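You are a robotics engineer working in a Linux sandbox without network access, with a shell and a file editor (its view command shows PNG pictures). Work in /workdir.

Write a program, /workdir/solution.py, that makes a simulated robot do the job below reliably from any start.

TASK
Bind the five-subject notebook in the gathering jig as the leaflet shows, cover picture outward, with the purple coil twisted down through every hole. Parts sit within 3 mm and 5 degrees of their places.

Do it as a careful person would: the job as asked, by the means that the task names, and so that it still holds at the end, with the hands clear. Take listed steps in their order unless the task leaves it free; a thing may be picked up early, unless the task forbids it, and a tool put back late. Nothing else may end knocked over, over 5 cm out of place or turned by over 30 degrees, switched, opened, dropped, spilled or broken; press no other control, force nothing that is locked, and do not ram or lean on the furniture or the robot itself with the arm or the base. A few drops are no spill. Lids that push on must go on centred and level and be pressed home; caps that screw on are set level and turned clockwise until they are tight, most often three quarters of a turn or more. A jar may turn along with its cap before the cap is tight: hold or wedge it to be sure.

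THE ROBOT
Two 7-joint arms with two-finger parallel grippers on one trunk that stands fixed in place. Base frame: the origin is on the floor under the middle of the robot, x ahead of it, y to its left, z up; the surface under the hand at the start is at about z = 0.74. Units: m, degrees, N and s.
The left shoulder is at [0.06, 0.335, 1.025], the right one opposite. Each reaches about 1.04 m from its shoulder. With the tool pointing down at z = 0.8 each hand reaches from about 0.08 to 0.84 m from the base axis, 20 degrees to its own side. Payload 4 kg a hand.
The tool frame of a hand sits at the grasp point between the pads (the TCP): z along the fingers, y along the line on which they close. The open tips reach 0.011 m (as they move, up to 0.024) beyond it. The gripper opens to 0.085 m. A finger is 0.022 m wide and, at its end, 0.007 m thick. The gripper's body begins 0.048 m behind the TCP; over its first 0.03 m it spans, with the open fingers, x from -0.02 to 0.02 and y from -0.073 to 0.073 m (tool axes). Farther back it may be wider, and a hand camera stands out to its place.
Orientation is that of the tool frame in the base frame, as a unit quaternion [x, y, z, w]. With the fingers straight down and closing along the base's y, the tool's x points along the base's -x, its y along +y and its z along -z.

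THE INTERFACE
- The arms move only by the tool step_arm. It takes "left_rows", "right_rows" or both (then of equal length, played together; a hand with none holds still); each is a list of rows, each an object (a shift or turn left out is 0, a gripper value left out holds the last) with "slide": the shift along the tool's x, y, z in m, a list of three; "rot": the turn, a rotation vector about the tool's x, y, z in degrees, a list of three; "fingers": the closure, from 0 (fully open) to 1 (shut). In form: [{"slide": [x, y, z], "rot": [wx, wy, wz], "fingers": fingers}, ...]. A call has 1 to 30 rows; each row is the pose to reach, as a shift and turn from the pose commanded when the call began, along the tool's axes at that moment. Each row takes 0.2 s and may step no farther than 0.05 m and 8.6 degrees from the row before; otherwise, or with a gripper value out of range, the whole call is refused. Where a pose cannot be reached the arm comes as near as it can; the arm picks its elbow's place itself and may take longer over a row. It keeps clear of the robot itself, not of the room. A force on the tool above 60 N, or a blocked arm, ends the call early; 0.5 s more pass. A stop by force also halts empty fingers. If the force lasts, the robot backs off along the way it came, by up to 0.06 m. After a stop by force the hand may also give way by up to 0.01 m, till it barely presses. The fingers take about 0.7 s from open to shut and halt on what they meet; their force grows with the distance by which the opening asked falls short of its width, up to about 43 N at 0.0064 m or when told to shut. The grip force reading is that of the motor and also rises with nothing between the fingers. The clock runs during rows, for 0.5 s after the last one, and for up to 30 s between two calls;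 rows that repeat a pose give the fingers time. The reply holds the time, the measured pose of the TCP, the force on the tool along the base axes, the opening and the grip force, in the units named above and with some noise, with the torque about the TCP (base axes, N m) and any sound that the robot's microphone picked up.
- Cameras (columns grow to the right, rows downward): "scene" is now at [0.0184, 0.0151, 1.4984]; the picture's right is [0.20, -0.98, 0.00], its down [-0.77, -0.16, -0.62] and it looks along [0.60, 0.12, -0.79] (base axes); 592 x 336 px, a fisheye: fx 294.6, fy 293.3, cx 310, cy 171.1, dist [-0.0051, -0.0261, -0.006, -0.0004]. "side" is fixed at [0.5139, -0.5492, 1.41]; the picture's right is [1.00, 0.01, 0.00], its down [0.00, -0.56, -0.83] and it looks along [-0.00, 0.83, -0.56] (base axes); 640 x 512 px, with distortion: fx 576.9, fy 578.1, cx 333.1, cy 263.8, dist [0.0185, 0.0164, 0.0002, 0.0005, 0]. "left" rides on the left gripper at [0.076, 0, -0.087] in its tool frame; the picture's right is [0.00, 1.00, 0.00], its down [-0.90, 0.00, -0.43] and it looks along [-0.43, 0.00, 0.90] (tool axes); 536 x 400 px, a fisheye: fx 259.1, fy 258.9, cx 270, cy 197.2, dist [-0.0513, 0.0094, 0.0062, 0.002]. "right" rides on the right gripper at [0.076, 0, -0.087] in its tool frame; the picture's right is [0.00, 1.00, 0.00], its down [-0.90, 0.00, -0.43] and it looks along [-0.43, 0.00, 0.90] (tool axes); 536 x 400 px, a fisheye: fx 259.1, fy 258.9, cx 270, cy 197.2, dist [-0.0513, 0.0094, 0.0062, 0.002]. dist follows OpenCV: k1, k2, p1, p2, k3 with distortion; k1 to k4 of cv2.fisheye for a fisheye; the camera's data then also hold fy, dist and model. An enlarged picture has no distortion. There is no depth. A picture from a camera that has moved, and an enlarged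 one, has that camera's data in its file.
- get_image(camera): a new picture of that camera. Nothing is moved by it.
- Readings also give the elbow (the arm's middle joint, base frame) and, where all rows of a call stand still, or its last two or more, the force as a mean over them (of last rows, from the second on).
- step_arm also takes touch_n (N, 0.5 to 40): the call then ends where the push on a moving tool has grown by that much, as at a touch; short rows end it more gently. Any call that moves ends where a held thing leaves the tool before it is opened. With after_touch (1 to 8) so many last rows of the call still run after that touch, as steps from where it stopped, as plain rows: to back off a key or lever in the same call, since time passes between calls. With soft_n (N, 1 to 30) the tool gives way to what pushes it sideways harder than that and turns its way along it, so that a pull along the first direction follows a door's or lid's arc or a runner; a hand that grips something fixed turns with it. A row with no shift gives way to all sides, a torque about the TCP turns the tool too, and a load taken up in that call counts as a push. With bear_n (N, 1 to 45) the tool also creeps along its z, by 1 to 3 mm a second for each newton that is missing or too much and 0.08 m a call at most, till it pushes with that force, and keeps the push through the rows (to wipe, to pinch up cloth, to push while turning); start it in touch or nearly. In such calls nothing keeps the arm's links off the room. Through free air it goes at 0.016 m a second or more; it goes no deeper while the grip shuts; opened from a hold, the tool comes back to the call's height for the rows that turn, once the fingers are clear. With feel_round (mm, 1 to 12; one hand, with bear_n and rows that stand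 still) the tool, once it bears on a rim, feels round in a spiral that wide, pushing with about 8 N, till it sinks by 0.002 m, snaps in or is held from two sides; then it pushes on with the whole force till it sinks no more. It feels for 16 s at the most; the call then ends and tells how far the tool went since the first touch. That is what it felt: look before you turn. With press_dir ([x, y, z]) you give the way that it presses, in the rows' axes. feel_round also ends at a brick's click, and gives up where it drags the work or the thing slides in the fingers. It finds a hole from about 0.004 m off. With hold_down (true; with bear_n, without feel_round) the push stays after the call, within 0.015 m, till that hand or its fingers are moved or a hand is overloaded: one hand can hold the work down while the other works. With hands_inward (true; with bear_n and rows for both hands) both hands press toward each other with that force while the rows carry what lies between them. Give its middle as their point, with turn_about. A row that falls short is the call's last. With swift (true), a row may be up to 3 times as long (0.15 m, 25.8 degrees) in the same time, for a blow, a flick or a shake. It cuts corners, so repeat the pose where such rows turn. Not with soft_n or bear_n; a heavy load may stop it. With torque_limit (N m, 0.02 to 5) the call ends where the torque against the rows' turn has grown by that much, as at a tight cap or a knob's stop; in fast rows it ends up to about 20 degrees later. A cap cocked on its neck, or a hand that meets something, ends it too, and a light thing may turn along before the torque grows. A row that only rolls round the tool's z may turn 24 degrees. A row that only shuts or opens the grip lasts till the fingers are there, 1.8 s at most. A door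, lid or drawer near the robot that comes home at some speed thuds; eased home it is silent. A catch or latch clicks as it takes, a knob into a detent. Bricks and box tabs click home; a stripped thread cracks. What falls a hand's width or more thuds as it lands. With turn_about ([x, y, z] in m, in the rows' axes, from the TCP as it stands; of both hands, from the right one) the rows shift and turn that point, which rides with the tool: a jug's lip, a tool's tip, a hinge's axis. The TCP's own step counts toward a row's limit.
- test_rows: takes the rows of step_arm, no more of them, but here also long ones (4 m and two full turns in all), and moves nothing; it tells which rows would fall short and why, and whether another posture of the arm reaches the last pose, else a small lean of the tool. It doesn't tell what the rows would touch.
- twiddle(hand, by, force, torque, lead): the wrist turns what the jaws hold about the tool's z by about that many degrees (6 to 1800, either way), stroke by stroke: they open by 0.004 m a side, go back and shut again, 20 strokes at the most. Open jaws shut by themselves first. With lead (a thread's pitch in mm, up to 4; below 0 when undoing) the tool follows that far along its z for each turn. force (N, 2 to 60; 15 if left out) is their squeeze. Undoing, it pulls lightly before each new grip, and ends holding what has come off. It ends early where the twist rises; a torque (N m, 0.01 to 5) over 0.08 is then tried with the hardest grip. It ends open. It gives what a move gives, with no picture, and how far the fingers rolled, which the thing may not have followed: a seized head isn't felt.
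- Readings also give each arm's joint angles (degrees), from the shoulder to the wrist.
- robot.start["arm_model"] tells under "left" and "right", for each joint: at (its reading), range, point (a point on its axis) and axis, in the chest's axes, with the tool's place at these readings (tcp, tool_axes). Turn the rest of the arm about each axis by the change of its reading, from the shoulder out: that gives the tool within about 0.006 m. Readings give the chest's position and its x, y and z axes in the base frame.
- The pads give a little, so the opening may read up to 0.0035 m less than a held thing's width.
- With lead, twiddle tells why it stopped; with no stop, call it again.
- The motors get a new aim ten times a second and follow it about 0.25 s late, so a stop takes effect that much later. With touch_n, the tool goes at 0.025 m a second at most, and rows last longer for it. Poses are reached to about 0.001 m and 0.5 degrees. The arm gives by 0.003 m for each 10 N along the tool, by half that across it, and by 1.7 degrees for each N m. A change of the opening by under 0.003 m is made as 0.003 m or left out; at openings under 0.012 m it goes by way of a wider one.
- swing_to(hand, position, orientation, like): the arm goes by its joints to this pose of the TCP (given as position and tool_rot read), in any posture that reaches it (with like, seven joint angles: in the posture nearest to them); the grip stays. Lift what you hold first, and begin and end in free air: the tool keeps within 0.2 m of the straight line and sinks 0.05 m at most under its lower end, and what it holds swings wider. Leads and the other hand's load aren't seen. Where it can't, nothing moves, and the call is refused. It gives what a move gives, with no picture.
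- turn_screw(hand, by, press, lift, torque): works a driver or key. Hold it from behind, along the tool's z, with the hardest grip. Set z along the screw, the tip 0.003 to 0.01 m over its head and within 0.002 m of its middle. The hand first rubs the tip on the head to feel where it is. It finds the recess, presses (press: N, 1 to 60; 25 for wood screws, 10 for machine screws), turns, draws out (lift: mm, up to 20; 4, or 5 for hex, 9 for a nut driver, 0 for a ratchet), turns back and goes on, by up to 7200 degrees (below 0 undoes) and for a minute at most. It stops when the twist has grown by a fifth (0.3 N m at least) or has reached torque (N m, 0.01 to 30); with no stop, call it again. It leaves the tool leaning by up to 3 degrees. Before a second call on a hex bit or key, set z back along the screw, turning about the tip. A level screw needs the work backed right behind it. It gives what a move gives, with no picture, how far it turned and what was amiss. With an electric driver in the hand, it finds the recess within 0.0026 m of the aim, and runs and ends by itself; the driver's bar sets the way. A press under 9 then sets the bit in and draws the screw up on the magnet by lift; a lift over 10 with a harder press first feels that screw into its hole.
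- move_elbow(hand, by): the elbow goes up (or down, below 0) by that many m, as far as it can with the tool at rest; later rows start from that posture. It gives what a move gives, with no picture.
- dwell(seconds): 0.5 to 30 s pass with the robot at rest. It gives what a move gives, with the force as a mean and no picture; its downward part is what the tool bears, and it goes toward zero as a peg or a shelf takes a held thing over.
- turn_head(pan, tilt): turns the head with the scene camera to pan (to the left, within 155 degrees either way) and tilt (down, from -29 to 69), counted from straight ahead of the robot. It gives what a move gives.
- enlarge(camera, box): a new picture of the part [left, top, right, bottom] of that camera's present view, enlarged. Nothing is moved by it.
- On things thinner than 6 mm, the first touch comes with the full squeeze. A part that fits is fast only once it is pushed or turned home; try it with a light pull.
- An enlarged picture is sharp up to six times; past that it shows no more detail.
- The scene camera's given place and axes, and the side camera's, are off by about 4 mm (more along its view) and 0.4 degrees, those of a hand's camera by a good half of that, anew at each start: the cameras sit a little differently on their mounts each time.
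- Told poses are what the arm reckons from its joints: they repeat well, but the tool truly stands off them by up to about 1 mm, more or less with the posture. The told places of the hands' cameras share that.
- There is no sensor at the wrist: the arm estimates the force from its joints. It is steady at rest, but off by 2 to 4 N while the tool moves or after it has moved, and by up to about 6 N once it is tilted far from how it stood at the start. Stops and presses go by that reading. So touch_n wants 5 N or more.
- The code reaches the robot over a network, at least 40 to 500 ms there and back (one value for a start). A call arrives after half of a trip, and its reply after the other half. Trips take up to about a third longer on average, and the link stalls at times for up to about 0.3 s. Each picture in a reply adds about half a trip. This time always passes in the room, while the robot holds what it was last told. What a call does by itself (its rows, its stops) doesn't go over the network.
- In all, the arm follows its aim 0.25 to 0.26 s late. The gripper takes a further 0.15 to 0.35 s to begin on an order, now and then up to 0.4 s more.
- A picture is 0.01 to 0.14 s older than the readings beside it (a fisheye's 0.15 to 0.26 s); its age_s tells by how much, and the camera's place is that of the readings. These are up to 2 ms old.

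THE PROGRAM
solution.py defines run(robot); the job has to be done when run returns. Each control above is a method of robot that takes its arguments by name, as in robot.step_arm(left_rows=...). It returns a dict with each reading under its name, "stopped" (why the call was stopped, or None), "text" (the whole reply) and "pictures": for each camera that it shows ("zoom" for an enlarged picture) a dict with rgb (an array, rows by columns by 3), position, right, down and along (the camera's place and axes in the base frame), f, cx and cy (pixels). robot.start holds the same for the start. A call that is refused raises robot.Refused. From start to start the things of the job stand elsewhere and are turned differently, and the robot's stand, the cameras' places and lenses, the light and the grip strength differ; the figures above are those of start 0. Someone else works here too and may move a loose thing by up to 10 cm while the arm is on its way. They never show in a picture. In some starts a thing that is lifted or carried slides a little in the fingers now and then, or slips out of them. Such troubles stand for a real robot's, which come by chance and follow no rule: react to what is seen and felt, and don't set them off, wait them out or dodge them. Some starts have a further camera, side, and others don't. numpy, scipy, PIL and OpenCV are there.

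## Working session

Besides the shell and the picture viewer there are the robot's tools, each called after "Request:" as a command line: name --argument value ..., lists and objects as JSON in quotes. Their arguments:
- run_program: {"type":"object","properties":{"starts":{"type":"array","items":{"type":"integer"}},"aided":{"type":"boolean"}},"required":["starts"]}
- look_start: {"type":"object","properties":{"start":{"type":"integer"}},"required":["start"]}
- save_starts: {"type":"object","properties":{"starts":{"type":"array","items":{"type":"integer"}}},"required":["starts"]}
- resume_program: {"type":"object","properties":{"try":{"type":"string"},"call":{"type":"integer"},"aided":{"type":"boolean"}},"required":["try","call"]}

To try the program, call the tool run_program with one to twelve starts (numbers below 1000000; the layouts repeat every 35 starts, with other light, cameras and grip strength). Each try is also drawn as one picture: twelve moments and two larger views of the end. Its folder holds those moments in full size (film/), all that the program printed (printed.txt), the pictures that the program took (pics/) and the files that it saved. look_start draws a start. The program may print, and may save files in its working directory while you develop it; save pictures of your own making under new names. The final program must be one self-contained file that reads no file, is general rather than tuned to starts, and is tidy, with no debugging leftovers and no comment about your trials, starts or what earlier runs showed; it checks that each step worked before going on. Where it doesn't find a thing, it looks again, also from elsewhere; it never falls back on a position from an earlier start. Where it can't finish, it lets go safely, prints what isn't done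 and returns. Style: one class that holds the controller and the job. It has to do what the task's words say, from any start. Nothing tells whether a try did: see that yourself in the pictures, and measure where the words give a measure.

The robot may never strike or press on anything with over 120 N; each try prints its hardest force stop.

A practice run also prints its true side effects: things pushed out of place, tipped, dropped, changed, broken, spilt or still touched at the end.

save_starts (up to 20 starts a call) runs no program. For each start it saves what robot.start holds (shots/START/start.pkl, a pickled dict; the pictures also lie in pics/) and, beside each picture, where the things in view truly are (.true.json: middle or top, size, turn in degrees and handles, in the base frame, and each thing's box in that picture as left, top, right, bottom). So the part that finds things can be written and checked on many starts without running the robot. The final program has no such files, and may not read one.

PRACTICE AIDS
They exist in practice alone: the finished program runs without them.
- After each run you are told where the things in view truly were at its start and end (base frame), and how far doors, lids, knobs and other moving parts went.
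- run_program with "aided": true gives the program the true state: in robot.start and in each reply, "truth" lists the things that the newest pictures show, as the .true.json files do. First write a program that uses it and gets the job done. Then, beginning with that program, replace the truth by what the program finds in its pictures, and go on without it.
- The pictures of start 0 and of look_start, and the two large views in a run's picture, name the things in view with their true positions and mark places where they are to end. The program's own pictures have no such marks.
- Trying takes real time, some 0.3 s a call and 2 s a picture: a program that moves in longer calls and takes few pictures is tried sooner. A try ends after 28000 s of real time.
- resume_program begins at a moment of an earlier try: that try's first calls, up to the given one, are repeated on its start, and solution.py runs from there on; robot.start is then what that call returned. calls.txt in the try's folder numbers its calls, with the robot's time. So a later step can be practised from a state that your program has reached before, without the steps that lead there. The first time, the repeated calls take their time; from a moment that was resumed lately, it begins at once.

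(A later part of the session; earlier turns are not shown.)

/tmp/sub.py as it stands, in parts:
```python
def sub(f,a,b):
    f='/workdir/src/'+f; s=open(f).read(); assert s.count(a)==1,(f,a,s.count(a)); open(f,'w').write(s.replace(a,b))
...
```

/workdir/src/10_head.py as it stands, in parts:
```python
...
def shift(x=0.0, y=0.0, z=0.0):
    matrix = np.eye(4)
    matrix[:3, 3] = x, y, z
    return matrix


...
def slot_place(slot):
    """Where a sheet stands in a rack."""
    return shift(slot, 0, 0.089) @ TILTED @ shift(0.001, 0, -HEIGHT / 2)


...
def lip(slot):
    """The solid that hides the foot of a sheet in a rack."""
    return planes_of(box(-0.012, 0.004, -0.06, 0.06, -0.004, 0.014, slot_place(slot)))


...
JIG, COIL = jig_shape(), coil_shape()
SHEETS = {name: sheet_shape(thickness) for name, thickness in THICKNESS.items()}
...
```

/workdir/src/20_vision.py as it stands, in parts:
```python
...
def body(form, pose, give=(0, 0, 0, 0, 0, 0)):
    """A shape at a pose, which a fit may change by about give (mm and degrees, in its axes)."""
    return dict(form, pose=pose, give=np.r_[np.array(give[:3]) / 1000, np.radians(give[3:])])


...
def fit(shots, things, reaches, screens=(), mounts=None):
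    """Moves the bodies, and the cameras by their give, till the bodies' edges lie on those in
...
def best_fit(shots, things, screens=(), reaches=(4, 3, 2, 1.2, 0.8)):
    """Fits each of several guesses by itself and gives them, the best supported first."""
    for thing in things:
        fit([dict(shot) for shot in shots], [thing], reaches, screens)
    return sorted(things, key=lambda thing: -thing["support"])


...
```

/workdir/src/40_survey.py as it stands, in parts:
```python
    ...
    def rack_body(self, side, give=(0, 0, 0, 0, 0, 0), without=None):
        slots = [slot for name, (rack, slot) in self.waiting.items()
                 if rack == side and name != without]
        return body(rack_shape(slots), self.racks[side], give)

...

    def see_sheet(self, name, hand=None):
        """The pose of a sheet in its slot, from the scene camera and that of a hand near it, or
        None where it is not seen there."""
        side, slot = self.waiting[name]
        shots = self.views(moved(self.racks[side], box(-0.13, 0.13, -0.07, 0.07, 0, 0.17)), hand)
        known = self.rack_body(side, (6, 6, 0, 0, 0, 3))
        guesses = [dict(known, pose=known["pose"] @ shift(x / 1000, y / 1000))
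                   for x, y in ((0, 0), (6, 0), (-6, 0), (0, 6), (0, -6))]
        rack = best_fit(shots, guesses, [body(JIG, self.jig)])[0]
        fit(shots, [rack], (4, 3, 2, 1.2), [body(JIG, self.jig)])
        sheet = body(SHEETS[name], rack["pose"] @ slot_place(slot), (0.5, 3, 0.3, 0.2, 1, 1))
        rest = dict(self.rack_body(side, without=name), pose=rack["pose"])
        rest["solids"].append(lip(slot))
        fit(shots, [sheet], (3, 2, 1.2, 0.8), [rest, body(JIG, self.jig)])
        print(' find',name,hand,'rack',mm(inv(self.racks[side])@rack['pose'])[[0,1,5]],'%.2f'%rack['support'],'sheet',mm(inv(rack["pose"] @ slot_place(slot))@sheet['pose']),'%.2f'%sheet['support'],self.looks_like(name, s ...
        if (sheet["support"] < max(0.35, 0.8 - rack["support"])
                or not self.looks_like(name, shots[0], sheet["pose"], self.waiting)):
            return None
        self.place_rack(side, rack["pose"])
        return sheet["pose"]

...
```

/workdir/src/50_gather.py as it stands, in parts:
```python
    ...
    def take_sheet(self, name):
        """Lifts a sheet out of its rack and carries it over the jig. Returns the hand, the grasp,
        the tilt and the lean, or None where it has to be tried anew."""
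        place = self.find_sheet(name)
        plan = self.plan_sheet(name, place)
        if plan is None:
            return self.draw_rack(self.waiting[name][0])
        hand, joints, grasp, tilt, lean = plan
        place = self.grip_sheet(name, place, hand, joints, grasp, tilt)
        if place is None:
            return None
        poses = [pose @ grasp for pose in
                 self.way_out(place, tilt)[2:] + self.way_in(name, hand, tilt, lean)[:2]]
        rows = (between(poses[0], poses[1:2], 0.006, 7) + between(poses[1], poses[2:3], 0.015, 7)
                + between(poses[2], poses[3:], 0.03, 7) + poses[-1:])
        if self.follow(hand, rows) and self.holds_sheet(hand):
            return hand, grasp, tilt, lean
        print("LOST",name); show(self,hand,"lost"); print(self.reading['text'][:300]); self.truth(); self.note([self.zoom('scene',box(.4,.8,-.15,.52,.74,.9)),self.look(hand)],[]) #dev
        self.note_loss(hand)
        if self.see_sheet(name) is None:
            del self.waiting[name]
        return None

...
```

```bash
cd /workdir; cat src/55_coil.py src/60_thread.py | cut -c1-220
```

```text
    # ------------------------------------------------------------ bringing the coil

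    def find_coil(self, hand=None):
        """Measures how the coil stands on its peg, with the scene camera and that of a hand."""
        for _ in range(3):
            foot = self.racks["left"] @ PEG
            shots = self.views(moved(foot, box(-0.03, 0.03, -0.03, 0.03, 0, 0.18)), hand)
            guesses = [body(COIL, foot @ shift(0, y / 1000) @ turn(x, lean), (2, 2, 0.5, 2, 2, 15))
                       for x, y, lean in itertools.product((-2, 0, 2), (-3, 3), (-4, -2, 0, 2))]
            coil = best_fit(shots, guesses)[0]
            print(' coil',hand,mm(inv(foot)@coil['pose']),np.round(sorted(g['support'] for g in guesses)[::-3],2)); self.note(shots,[coil]); self.log.append(dict(coil=shots,foot=foot,pose=coil['pose'])) #dev
            if coil["support"] > (0.3 if hand else 0.55):
                self.coil = coil["pose"]
                return
            self.search_rack("left", (), self.racks["left"][:3, 3])
        raise Setback("the coil is not on its peg")

    def holds_coil(self):
        return COIL_GRIP + 0.0005 < self.opening("left") < COIL_GRIP + 0.006

    def coil_way(self, azimuth, tilt):
        """The left tool's poses from before the coil, with it up off the peg, to above the spine."""
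        grasp = coil_grasp(COIL_LENGTH - 0.028, azimuth, tilt)
        places = [self.coil, self.coil @ shift(z=0.1)]
        places += [self.spine @ shift(*offset) @ track(0) for offset in LIFTS]
        return [self.coil @ grasp @ shift(z=-0.08)] + [place @ grasp for place in places]

    def take_coil(self):
        """Lifts the coil off its peg and holds it above the spine; tells whether that worked."""
        self.find_coil()
        for reach, tilt, azimuth in itertools.product((0.705, 0.725), (30, 40, 20),
                                                      (-190, -130, -160, -220)):
            way = self.coil_way(azimuth, tilt)
            down = [self.spine @ track(phase) @ coil_grasp(COIL_LENGTH - 0.028, azimuth, tilt)
                    for phase in np.linspace(0, -250 - azimuth, 5)]
            joints = self.plan("left", way + down, 0.05, ("coil", "stack"), reach=reach)
            if joints is not None and joints[3] < np.radians(130):
                break
        else:
            raise Setback("the coil is out of reach")
        print('take coil',tilt,azimuth,np.degrees(joints).round()) #dev
        self.travel("left", joints)
        self.grip("left", 0.055)
        before, earlier = self.aim["left"], self.coil
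        self.find_coil("left")
        if apart(earlier, self.coil)[0] > 0.01:
            return False
        _, gripped, lifted, beside, above = self.coil_way(azimuth, tilt)
        if self.move("left", gripped, step=0.008, touch_n=8):
            self.grip("left", COIL_GRIP)
            show(self,'left','coil') #dev
            if (self.holds_coil() and self.move("left", lifted, step=0.01)
                    and self.move("left", beside, above, step=0.02)):
                self.stood, self.coil = self.coil, None
                self.azimuth, self.phase, self.lean = azimuth, 0, shift(*LIFTS[-1])
                return True
        print('LOST coil',self.reading['stopped']); show(self,'left'); self.truth(); self.note([self.zoom('scene',box(.4,.8,-.15,.52,.74,.9)),self.look('left')],[]) #dev
        self.grip("left", 0.055)
        self.move("left", self.aim["left"] @ shift(z=-0.06))
        return False

    def hold_pose(self):
        """The right tool's pose with its fingers round the coil, just above the stack."""
        return self.seen @ coil_grasp(0.172, -125, 82, -1) @ shift(z=-0.003)

    def anchor(self, form, span, least):
        """Fixes the spine for the right camera by a thing beside it, which is given in the spine's
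        axes and looked for within that span. Tells whether it had at least that support."""
        shot, form = self.look("right"), dict(form, solids=BOOK["solids"])
        offsets = lattice(0.001, span, span, span)
        scores, guesses = agreement(shot, body(form, self.seen), offsets), []
        for _ in range(10):
            best = offsets[scores.argmax()]
            scores[np.linalg.norm(offsets - best, axis=1) < 0.0012] = -1
            guesses.append(body(form, shift(*best) @ self.seen, (1, 1, 1, 0.4, 0.4, 0.4)))
        thing = best_fit([shot], guesses, reaches=(1.2, 1.2, 0.8, 0.6))[0]
        self.sup=[g['support'] for g in guesses]; print('anchor',mm(inv(self.seen)@thing['pose']),'%.2f'%thing['support']); self.note([shot],[thing]) #dev
        if thing["support"] > least:
            self.seen = thing["pose"]
        return thing["support"] > least

    def anchor_on_cover(self, span):
        form = joined((SHEETS["cover"], COVER_PLACE @ shift(y=0.0009)))
        if not any(self.anchor(form, span + 0.002 * again, 0.8 - 0.1 * again) for again in range(3)):
            raise Setback("the cover's holes are not seen")

    def anchor_on_jig(self):
        self.anchor(joined((JIG, inv(POCKET @ SPINE))), 0.003, 0.6)

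    def stack_body(self):
        return body(sheet_shape(STACK - 0.0025), self.seen @ inv(SPINE))

    def jig_body(self):
        return body(JIG, self.seen @ inv(POCKET @ SPINE))

    def start_coil(self):
        """Sets the coil on the spine with its tip just behind the top hole, and the right hand
        round it."""
        self.stroke, self.drifts = (-130, -250), {}
        self.spine, self.seen = (self.jigs[hand] @ POCKET @ SPINE for hand in HANDS)
        ready = shift(0, -0.03, 0.06) @ self.hold_pose() @ shift(z=-0.12)
        way = [self.hold_pose() @ shift(z=-0.05), self.hold_pose()] + self.stop_way()
        postures = [joints for joints in self.postures("right", ready) if self.play("right", joints, way)]
        if not postures:
            raise Setback("the right hand cannot reach the spine")
        self.park("left")
        self.travel("right", min(postures, key=lambda joints: abs(joints[6]) + 0.3 * abs(joints[2])))
        print('right',self.reading['right_joint angles']) #dev
        self.move("right", way[0], opening=0.055)
        self.anchor_on_cover(0.009)
        if not any(self.take_coil() for _ in range(5)):
            raise Setback("the coil could not be taken")
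        self.gauge(wide=True)
        lifted = self.lean @ track(self.phase)
        self.phase = (self.phase + 35) % 360 - 35
        self.lean = lifted @ inv(track(self.phase))
        self.sweep(0, shift(z=0.012))
        self.move("right", self.hold_pose(), step=0.015)
        self.steadying = True
        self.anchor_on_cover(0.003)
        self.move("right", self.hold_pose(), opening=0.036)
        self.gauge(wide=True)
        self.sweep(0, shift(z=0.005))
        self.sweep(0, np.eye(4))

    # ------------------------------------------------------------ twisting the coil in

    def gauge(self, wide=False):
        """Measures with the right camera how the coil stands on the spine and how far its tip has
        come. Returns by how much the tip lags and how far the cover has been dragged along."""
        if self.steadying:
            shot = self.look("right")
        else:
            tip = track(self.phase)[2, 3]
            shot = self.zoom("right", moved(self.seen, box(-0.015, 0.015, -0.04, 0.015,
                                                           min(0.09, tip - 0.01), max(0.15, tip + 0.08))))
        shot["give"] = SHOT_GIVE / 10
        screens = [self.stack_body(), self.jig_body()]
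        cover = best_fit([shot], [
            body(SHEETS["cover"], self.seen @ COVER_PLACE @ shift(x, y), (1, 2, 1, 0.5, 0.5, 0.5))
            for x, y in ((0, 0), (-0.001, 0.002), (-0.001, 0.004))], screens)[0]
        screens.append(cover)
        expected = self.seen @ self.lean @ track(self.phase)
        coil = body(COIL, expected, (2, 2, 2, 1.5, 1.5, 0.05))
        fit([shot], [coil], (3, 3, 2, 1.2, 0.8, 0.6), screens)
        if wide or coil["support"] < 0.4:
            guesses = [body(COIL, expected @ shift(*offset), (3, 3, 3, 2, 2, 0.05)) for offset in
                       itertools.product((-0.005, 0, 0.005), (-0.005, 0, 0.005), (-0.003, 0, 0.003))]
            coil = best_fit([shot], guesses + [coil], screens)[0]
        self.log.append(dict(gauge=dict(shot,tones=0,rgb=0,jpg=cv2.imencode('.jpg',shot['rgb'],[1,93])[1]),seen=self.seen,expected=expected,pose=coil['pose'],phase=self.phase,azimuth=self.azimuth,steadying=self.steadying
        if wide: self.note([shot],[coil,cover],screens) #dev
        if coil["support"] < 0.2:
            raise Setback("the coil is not seen on the spine")
        self.lean = inv(self.seen) @ coil["pose"] @ inv(track(self.phase))
        lag = tip_lag(shot, coil["pose"], screens) if coil["support"] > 0.55 else 0
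        self.phase += lag
        corner = (0, HOLE_Y, max(0.07, track(self.phase)[2, 3]))
        drag = moved(inv(self.seen @ COVER_PLACE) @ cover["pose"], corner) - corner
        M=shift(z=(max(0,track(self.phase)[2,3])+TOP_HOLE)/2); print(' %5d az %d coil'%(self.phase,self.azimuth),mm(inv(M)@self.lean@M)[:5].round(1),'%.2f'%coil['support'],'cover',(drag*1000).round(1),'%.2f'%cover['suppo
        return lag, (drag[1] - drag[0]) / np.sqrt(2)

    def sweep(self, by, aim):
        """The left hand sets the coil off its track by aim, turns it clockwise by that much and
        has it gauged."""
        grasp = inv(self.spine @ self.lean @ track(self.phase)) @ self.aim["left"]
        part = round(self.azimuth / 20), round(by / 20), self.steadying
        drift = self.drifts.get(part, np.zeros(6))
        error = untwist(inv(aim) @ self.lean)
        shares = np.r_[0, np.linspace(0, 1, int(abs(by) / 7) + 2), 1]
        poses = [self.spine @ aim @ twist(error * (i == 0) / 2 - drift * share)
                 @ track(self.phase - by * share) @ grasp for i, share in enumerate(shares)]
        if not self.follow("left", poses):
            print('stopped sweep',self.reading['stopped']) #dev
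            by -= np.sign(by) * min(abs(by), apart(self.aim["left"], poses[-1])[1])
        self.phase, self.azimuth, self.lean = self.phase - by, self.azimuth - by, aim
        lag, drag = self.gauge()
        if by > 30 and abs(lag) < 10:
            drift = drift + 0.4 * untwist(inv(aim) @ self.lean)
            middle = np.linalg.norm(moved(twist(drift), (0, 0, 0.12)) - (0, 0, 0.12))
            self.drifts[part] = drift / max(1, middle / 0.003, np.linalg.norm(drift[3:]) / 0.025)
        return lag, drag

    def regrip(self, backward):
        """Takes the coil anew at the start of a stroke, or at its end to turn backward."""
        top = track(self.phase)[2, 3] + COIL_LENGTH
        if self.steadying and top < 0.245:
            self.stop_cover()
        if self.steadying:
            self.grip("right", COIL_GRIP)
        if top > 0.172:
            self.stroke = (-130, -250)
            grasps = [coil_grasp(max(top - 0.028, 0.177), 0, tilt) for tilt in (15, 30, 40)]
        else:
            self.stroke = (-240, -300)
            grasps = [shift(0.006) @ coil_grasp(top - 0.016, 0, 0)]
        start, end = self.stroke[::-1] if backward else self.stroke
        for grasp in grasps:
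            back, forth = [[self.spine @ turn(z=azimuth) @ grasp for azimuth in
                            np.linspace(a, b, int(abs(a - b) / 8) + 2)]
                           for a, b in ((self.azimuth, start), (start, end))]
            postures = self.play("left", self.joints("left"), back + forth)
            if (postures and min(joints[3] for joints in postures) > 0.4
                    and self.room("left", postures, 0.045, ("stack",)) > 0.005):
                break
        else:
            raise Setback("the left hand has no room to turn the coil")
        print('regrip',round(top,4),np.degrees(np.arccos(-grasp[2,2])).round(),self.reading['left_joint angles']) #dev
        self.grip("left", 0.042 if self.steadying else 0.055)
        self.move("left", *back)
        self.grip("left", COIL_GRIP)
        if not self.holds_coil():
            raise Setback("the left hand has lost the coil")
        if self.steadying:
            self.grip("right", 0.036)
        self.azimuth, self.lean = start, np.eye(4)
        self.gauge()

    def stop_way(self):
        """The right tool's poses from the coil to where a fingertip stands just before the cover."""
        front = self.seen @ shift(-0.035) @ inv(self.seen)
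        stop = (self.seen @ shift(-STACK / 2 - 0.001, -0.045, 0.115) @ turn(z=-135) @ turn(y=258)
                @ turn(z=180) @ shift(0, 0.007, -TIP))
        off = self.hold_pose() @ shift(z=-0.045)
        return [off, front @ off, front @ stop, stop]

    def stop_cover(self):
        """The right hand leaves the coil to the holes and keeps the tip from pushing the cover off."""
        off, front, before, stop = self.stop_way()
        self.move("right", off, front, step=0.015)
        self.move("right", before, opening=0)
        self.move("right", stop, step=0.008)
        self.steadying = False
        self.anchor_on_jig()

    def twist_in(self):
        """Turns the coil in, stroke by stroke. Where its tip misses a hole, it is turned back and
        tried again a little to one side."""
        misses, reached, back = 0, self.phase, False
        while self.phase > FINISH + 4:
            left = self.stroke[0] - self.azimuth if back else self.azimuth - self.stroke[1]
            if left < 25 or not self.holds_coil():
                self.regrip(back)
                left = 60
            most = 60 if self.phase < -360 else 30
            by = -min(60, left) if back else min(most, left, self.phase - FINISH)
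            aside = 0.0007 * np.array([(0, 0), (1, 0), (0, -1), (-1, 0), (0, 1)])[misses % 5]
            lift = 0.0003 + 0.0008 * np.clip(-1 - self.phase / 100, 0, 1)
            before = self.phase
            lag, drag = self.sweep(by, shift(0, 0.0003 + aside[0], lift + aside[1]))
            astray = np.linalg.norm(moved(self.lean, (0, 0, track(self.phase)[2, 3]))[:2])
            back = by > 0 and (lag > 25 or drag > 0.0045 or astray > 0.006)
            if back: print('back %d %d %.4f %.4f'%(self.phase,lag,drag,astray)); self.truth() #dev
            if self.phase < reached - 360:
                misses, reached = 0, self.phase
            misses += back or by > 0 and before - self.phase < by / 2
            if misses > 10:
                raise Setback("the coil's tip does not go through hole %d" % (1 - self.phase // 360))
            if int(self.phase//1500)!=int((self.phase+by)//1500): self.truth(); keep(self,'p%d'%(-1500*((self.phase+by)//1500))) #dev

    def inspect(self):
        """Tells whether the coil, let go, is all the way in, and it and the cover in their places."""
        _, drag = self.gauge()
        coil = body(COIL, self.seen @ self.lean @ track(self.phase), (1, 1, 1, 0.3, 0.3, 0.05))
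        shot = self.zoom("right", moved(self.seen, box(-0.02, 0.02, -0.02, 0.02, 0.11, 0.17)))
        screens = [body(sheet_shape(STACK), self.seen @ inv(SPINE))]
        fit([shot], [coil], (2, 1.2, 0.8), screens)
        self.phase += tail_lag(shot, coil["pose"])
        middle = shift(z=HEIGHT / 2)
        distance, angle = apart(middle, self.lean @ middle)
        print('INSPECT',round(self.phase-FINISH,1),round(1000*distance,1),round(angle,1),round(1000*drag,1),round(coil['support'],2)); self.note([shot],[coil],screens); self.truth(); self.log.append(dict(tip=shot,seen=se
        return abs(self.phase - FINISH) < 3.2 and distance < 0.0024 and angle < 3, drag < 0.0024

    def finish(self):
        """Rocks the coil toward the fence, which draws the board and the cover into line, turns it
        home, lets go of it and checks the book; what is amiss is set right."""
        before = self.stop_way()[2]
        self.move("right", before, shift(z=0.04) @ before, step=0.01)
        self.anchor_on_jig()
        self.gauge()
        in_line = False
        for _ in range(10):
            if not in_line:
                for x in (0.0015, -0.0015, 0):
                    self.sweep(0, shift(x, -0.0005))
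            self.sweep(np.clip(self.phase - FINISH, -60, 60), shift(0.0003, 0.0003))
            self.grip("left", 0.055)
            held, above, aside = (self.spine @ shift(x, 0, z) @ inv(self.spine) @ self.aim["left"]
                                  for x, z in ((0, 0), (0, 0.04), (-0.02, 0.055)))
            self.move("left", above, aside, step=0.01)
            home, in_line = self.inspect()
            if home and in_line:
                return
            self.move("left", above, held, step=0.01)
            if -315 < self.azimuth - (self.phase - FINISH) < -225:
                self.grip("left", COIL_GRIP)
                self.gauge()
            else:
                self.regrip(self.phase < FINISH)
        raise Setback("the coil and the cover do not sit quite in their places")

    def put_back_coil(self):
        """Turns the coil out of the first holes again and sets it back on its peg. Tells whether
        it did; a coil that is farther in is safe where it is."""
        if self.coil is not None or self.phase < -900 or not self.holds_coil():
            return False
        for _ in range(25):
            if self.phase < -20:
                if self.stroke[0] - self.azimuth < 25:
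                    self.regrip(True)
                self.sweep(max(-60, self.azimuth - self.stroke[0], self.phase), shift(0, 0.0003, 0.0003))
        self.move("right", self.aim["right"] @ shift(z=-0.05), step=0.015, opening=0.055)
        self.steadying = False
        grasp = inv(self.spine @ self.lean @ track(self.phase)) @ self.aim["left"]
        off = [self.spine @ shift(*offset) @ track(self.phase) @ grasp for offset in LIFTS[::-1]]
        for yaw in (0, 30, -30, 60, -60):
            above, down = (self.stood @ shift(z=z) @ turn(z=yaw) @ grasp for z in (0.1, 0.003))
            if self.play("left", self.joints("left"), off + [above, down]):
                self.move("left", *off, above, step=0.015)
                self.move("left", down, step=0.005, touch_n=5)
                self.grip("left", 0.055)
                self.move("left", self.aim["left"] @ shift(z=-0.08))
                self.coil = self.stood
                return True
        return False

    def thread(self):
        """Squares the stack and twists the coil in; after a bad start, it begins both anew."""
        for last in (False, False, True):
            self.square_stack()
            keep(self,'square_stack') #dev
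            try:
                self.start_coil()
                keep(self,'start_coil') #dev
                return self.twist_in()
            except Setback:
                print('AGAIN coil',__import__('sys').exc_info()[1],self.reading['time_s']) #dev
                if not self.put_back_coil() or last:
                    raise
```

```bash
cd /workdir; cat /tmp/sub.py; python3 - <<'EOF'
exec(open('/tmp/sub.py').read())
sub('40_survey.py','''    def see_sheet(self, name, hand=None):
        """The pose of a sheet in its slot, from the scene camera and that of a hand near it, or
        None where it is not seen there."""''','''    def see_sheet(self, name, hand=None, least=0.35):
        """The pose of a sheet in its slot, from the scene camera and that of a hand near it, or
        None where it is not seen there with at least that support."""''')
sub('40_survey.py','''        sheet = body(SHEETS[name], rack["pose"] @ slot_place(slot), (0.5, 3, 0.3, 0.2, 1, 1))
        rest = dict(self.rack_body(side, without=name), pose=rack["pose"])
        rest["solids"].append(lip(slot))
''','''        rest = dict(self.rack_body(side, without=name), pose=rack["pose"])
        rest["solids"].append(lip(slot))
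        guesses = [body(SHEETS[name], rack["pose"] @ slot_place(slot) @ shift(y=y / 1000),
                        (0.5, 3, 0.3, 0.2, 1, 1)) for y in (0, 4, -4, 8, -8)]
        sheet = best_fit(shots, guesses, [rest, body(JIG, self.jig)], (3, 2, 1.2, 0.8))[0]
''')
sub('40_survey.py','max(0.35, 0.8 - rack["support"])','max(least, 0.8 - rack["support"])')
sub('50_gather.py','if self.see_sheet(name) is None:','if self.see_sheet(name, least=0.55) is None:')
EOF
sed -n '/def see_sheet/,/def find_sheet/p' src/40_survey.py | cut -c1-150; grep -h "^ find" runs/039_start*/log.txt | awk '{print $3, $(NF-1)}' | sort | uniq -c | awk '{print $2,$3,$1}' | tr '\n' ';'
```

```text
def sub(f,a,b):
    f='/workdir/src/'+f; s=open(f).read(); assert s.count(a)==1,(f,a,s.count(a)); open(f,'w').write(s.replace(a,b))
def cut(f,a,z,b):
    f='/workdir/src/'+f; s=open(f).read(); assert s.count(a)==1,(f,a,s.count(a)); i=s.index(a); j=s.index(z,i+1) if z else len(s); open(f,'w').write(s[:i]+b+s[j:])
    def see_sheet(self, name, hand=None, least=0.35):
        """The pose of a sheet in its slot, from the scene camera and that of a hand near it, or
        None where it is not seen there with at least that support."""
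        side, slot = self.waiting[name]
        shots = self.views(moved(self.racks[side], box(-0.13, 0.13, -0.07, 0.07, 0, 0.17)), hand)
        known = self.rack_body(side, (6, 6, 0, 0, 0, 3))
        guesses = [dict(known, pose=known["pose"] @ shift(x / 1000, y / 1000))
                   for x, y in ((0, 0), (6, 0), (-6, 0), (0, 6), (0, -6))]
        rack = best_fit(shots, guesses, [body(JIG, self.jig)])[0]
        fit(shots, [rack], (4, 3, 2, 1.2), [body(JIG, self.jig)])
        rest = dict(self.rack_body(side, without=name), pose=rack["pose"])
        rest["solids"].append(lip(slot))
        guesses = [body(SHEETS[name], rack["pose"] @ slot_place(slot) @ shift(y=y / 1000),
                        (0.5, 3, 0.3, 0.2, 1, 1)) for y in (0, 4, -4, 8, -8)]
        sheet = best_fit(shots, guesses, [rest, body(JIG, self.jig)], (3, 2, 1.2, 0.8))[0]
        fit(shots, [sheet], (3, 2, 1.2, 0.8), [rest, body(JIG, self.jig)])
        print(' find',name,hand,'rack',mm(inv(self.racks[side])@rack['pose'])[[0,1,5]],'%.2f'%rack['support'],'sheet',mm(inv(rack["pose"] @ slot_place
        if (sheet["support"] < max(least, 0.8 - rack["support"])
                or not self.looks_like(name, shots[0], sheet["pose"], self.waiting)):
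            return None
        self.place_rack(side, rack["pose"])
        return sheet["pose"]

    def find_sheet(self, name, hand=None):
None 0.16 2;None 0.17 1;None 0.24 1;None 0.32 1;None 0.39 2;None 0.40 1;None 0.57 2;None 0.59 1;None 0.60 1;None 0.68 2;None 0.69 1;None 0.70 1;None 0.71 2;None 0.72 1;None 0.73 1;None 0.74 1;None 0.76 2;None 0.77 1;None 0.78 2;None 0.79 4;None 0.80 3;None 0.81 2;None 0.82 1;None 0.83 3;None 0.84 5;None 0.85 4;None 0.86 2;None 0.87 3;None 0.88 2;None 0.89 1;None 0.90 3;None 0.91 2;None 0.92 4;None 0.93 5;None 0.94 1;None 0.96 3;None 0.97 2;None 0.98 1;None 0.99 1;board 0.47 1;board 0.65 1;board 0.67 3;board 0.68 1;board 0.70 5;board 0.71 1;board 0.72 1;board 0.73 2;board 0.74 2;board 0.75 1;board 0.76 2;board 0.77 3;board 0.78 3;board 0.79 5;board 0.80 1;board 0.82 1;board 0.83 2;board 0.90 1;left 0.63 2;left 0.64 1;left 0.65 1;left 0.66 1;left 0.67 5;left 0.68 1;left 0.69 6;left 0.70 9;left 0.71 8;left 0.72 5;left 0.73 3;left 0.74 6;left 0.75 7;left 0.76 3;left 0.77 3;left 0.78 8;left 0.79 6;left 0.80 6;left 0.81 6;left 0.82 2;left 0.83 7;left 0.84 6;left 0.85 4;left 0.86 1;left 0.87 5;left 0.88 2;left 0.89 1;left 0.91 2;left 0.92 2;left 0.93 1;right 0.58 1;right 0.62 1;right 0.63 3;right 0.64 1;right 0.65 2;right 0.66 2;right 0.67 1;right 0.69 1;right 0.70 1;right 0.71 1;right 0.72 1;right 0.75 1;
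```

```bash
cd /workdir; python3 - <<'EOF'
exec(open('/tmp/sub.py').read())
sub('40_survey.py','''        fit(shots, [sheet], (3, 2, 1.2, 0.8), [rest, body(JIG, self.jig)])
''','')
EOF
./mk.sh; grep -c "" solution.py; sed -n 281,300p src/20_vision.py; sed -n 1,78p src/30_robot.py
```

```text
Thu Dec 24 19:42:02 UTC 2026
1933
    sight = moved(inv(pose), shot["eye"][:3, 3]) - (0, 0, HEIGHT / 2)
    facing = -sight[0] / np.linalg.norm(sight)

    def face(image, ys, zs):
        grid = [[(-THICKNESS[name] * (facing > 0), y, z) for z in zs] for y in ys]
        return sampled(image, pixels(shot, moved(inv(shot["eye"]) @ pose, grid)))

    heights = HEIGHT / 2 + PITCH * np.arange(-7, 7, 0.25)
    rows = face(shot["tones"], HOLE_Y + np.linspace(-0.003, 0.003, 5), heights)[..., 0]
    beat = np.clip(rows[:, 2:] - rows[:, :-2], -0.3, 0.3) * np.exp(2j * np.pi * heights[2:] / PITCH)
    holes = abs(facing) * np.abs(beat.mean(1)).max()
    if name == "cover":
        return holes, facing * (face(likeness(shot, name), (-0.03, 0.03), heights)[..., 0].mean() - 0.2)
    strip = face(shot["tones"], np.sign(facing) * np.arange(0.028, 0.037, 0.0005), heights)
    line = np.median(strip[3:-3] - (strip[:-6] + strip[6:]) / 2, axis=1)
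    return holes, abs(facing) * np.linalg.norm(line, axis=1).max()


# ---------------------------------------------------------------- the robot

OPENING, WRIST, ARM_REACH = 0.085, 0.3095, 0.735
HAND_CAMERA = frame((0.076, 0, -0.087), (0, 1, 0), (-0.431, 0, 0.902))
MOUNT_GIVE = np.r_[[0.003] * 3, np.radians([0.3] * 3)]
MEETING = np.array([0.5, 0, 1.1])  # where a sheet is passed from hand to hand
PARKED = np.radians([0, -22, 0, 129, 0, 73, -90])
SHOT_GIVE = np.r_[[0.0003] * 3, np.radians([0.06] * 3)]


def hand_balls(opening):
    """Centres (tool axes) and radii of balls that cover a hand; the first four are the pads'."""
    w = 1000 * opening
    pairs = [(0, w / 2 + 5, 12, 12), (0, w / 2 + 6, -6, 12), (0, w / 2 + 18, -24 - 0.1 * w, 19),
             (0, 46 + 0.22 * w, -48 - 0.12 * w, 13), (0, 52 + 0.12 * w, -64 - 0.25 * w, 14),
             (0, 18, -66, 24), (0, 20, -88, 25), (58, 22, -151, 29)]
    singles = [(-42, 0, -102, 27), (80, 0, -99, 21), (52, 0, -116, 14), (0, 0, -118, 43),
               (0, 0, -160, 44), (0, 0, -205, 45), (0, 0, -255, 46)]
    return np.array([(x, side * y, z, r) for x, y, z, r in pairs for side in (1, -1)] + singles) / 1000


def balls_at(pose, balls):
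    return np.c_[moved(pose, balls[:, :3]), balls[:, 3]]


def sheet_balls(grasp):
    """Balls (tool axes) that cover a sheet in that grasp."""
    return balls_at(inv(grasp), np.array([(0, y * WIDTH / 4, z * HEIGHT / 6, 0.036)
                                          for y in (-1, 1) for z in (1, 3, 5)]))


def hand_screen(pose, opening):
    """The fingers and the palm, as a body that hides things from the hand's own camera."""
    half = opening / 2
    parts = [box(-0.037, 0.037, -0.04, 0.04, -0.1, -0.052)]
    for side in (1, -1):
        parts += [box(-0.012, 0.012, side * half, side * (half + 0.008), -0.014, TIP),
                  box(-0.014, 0.014, side * half, side * (half + 0.019), -0.02, 0.008),
                  box(-0.02, 0.02, side * half * 0.6, side * (half + 0.04), -0.07, -0.014)]
    return {"pose": pose, "solids": [planes_of(part) for part in parts]}


def block(place, x0, x1, y0, y1, z0, z1):
    """A box to keep clear of: the way into its axes, and its half sizes."""
    low, high = np.array([x0, y0, z0]), np.array([x1, y1, z1])
    return inv(place @ shift(*(low + high) / 2)), (high - low) / 2


def room_left(balls, blocks, others=()):
    """The least distance of some balls from blocks and from other balls."""
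    least = np.inf
    if len(blocks):
        into, half = map(np.array, zip(*blocks))
        local = np.einsum("bij,nj->nbi", into[:, :3, :3], balls[:, :3]) + into[:, :3, 3]
        outside = np.linalg.norm((np.abs(local) - half).clip(0), axis=2)
        least = (outside - balls[:, 3:]).min()
    if len(others):
        spans = np.linalg.norm(balls[:, None, :3] - others[:, :3], axis=2)
        least = min(least, (spans - balls[:, 3:] - others[:, 3]).min())
    return least


def coil_grasp(height, azimuth, tilt, camera_side=1):
    """The tool pose with the middle of the pads on an upright axis at that height, the hand
    standing off toward that azimuth and tilted that far; the camera is above or below it."""
    return (shift(z=height) @ turn(z=azimuth) @ turn(y=180 + tilt) @ turn(z=90 - 90 * camera_side)
            @ shift(z=-0.005))


class Setback(Exception):
    """A step that did not work."""


class Binder:
    """The controller of the two arms and their cameras, and the job that it does with them."""
```

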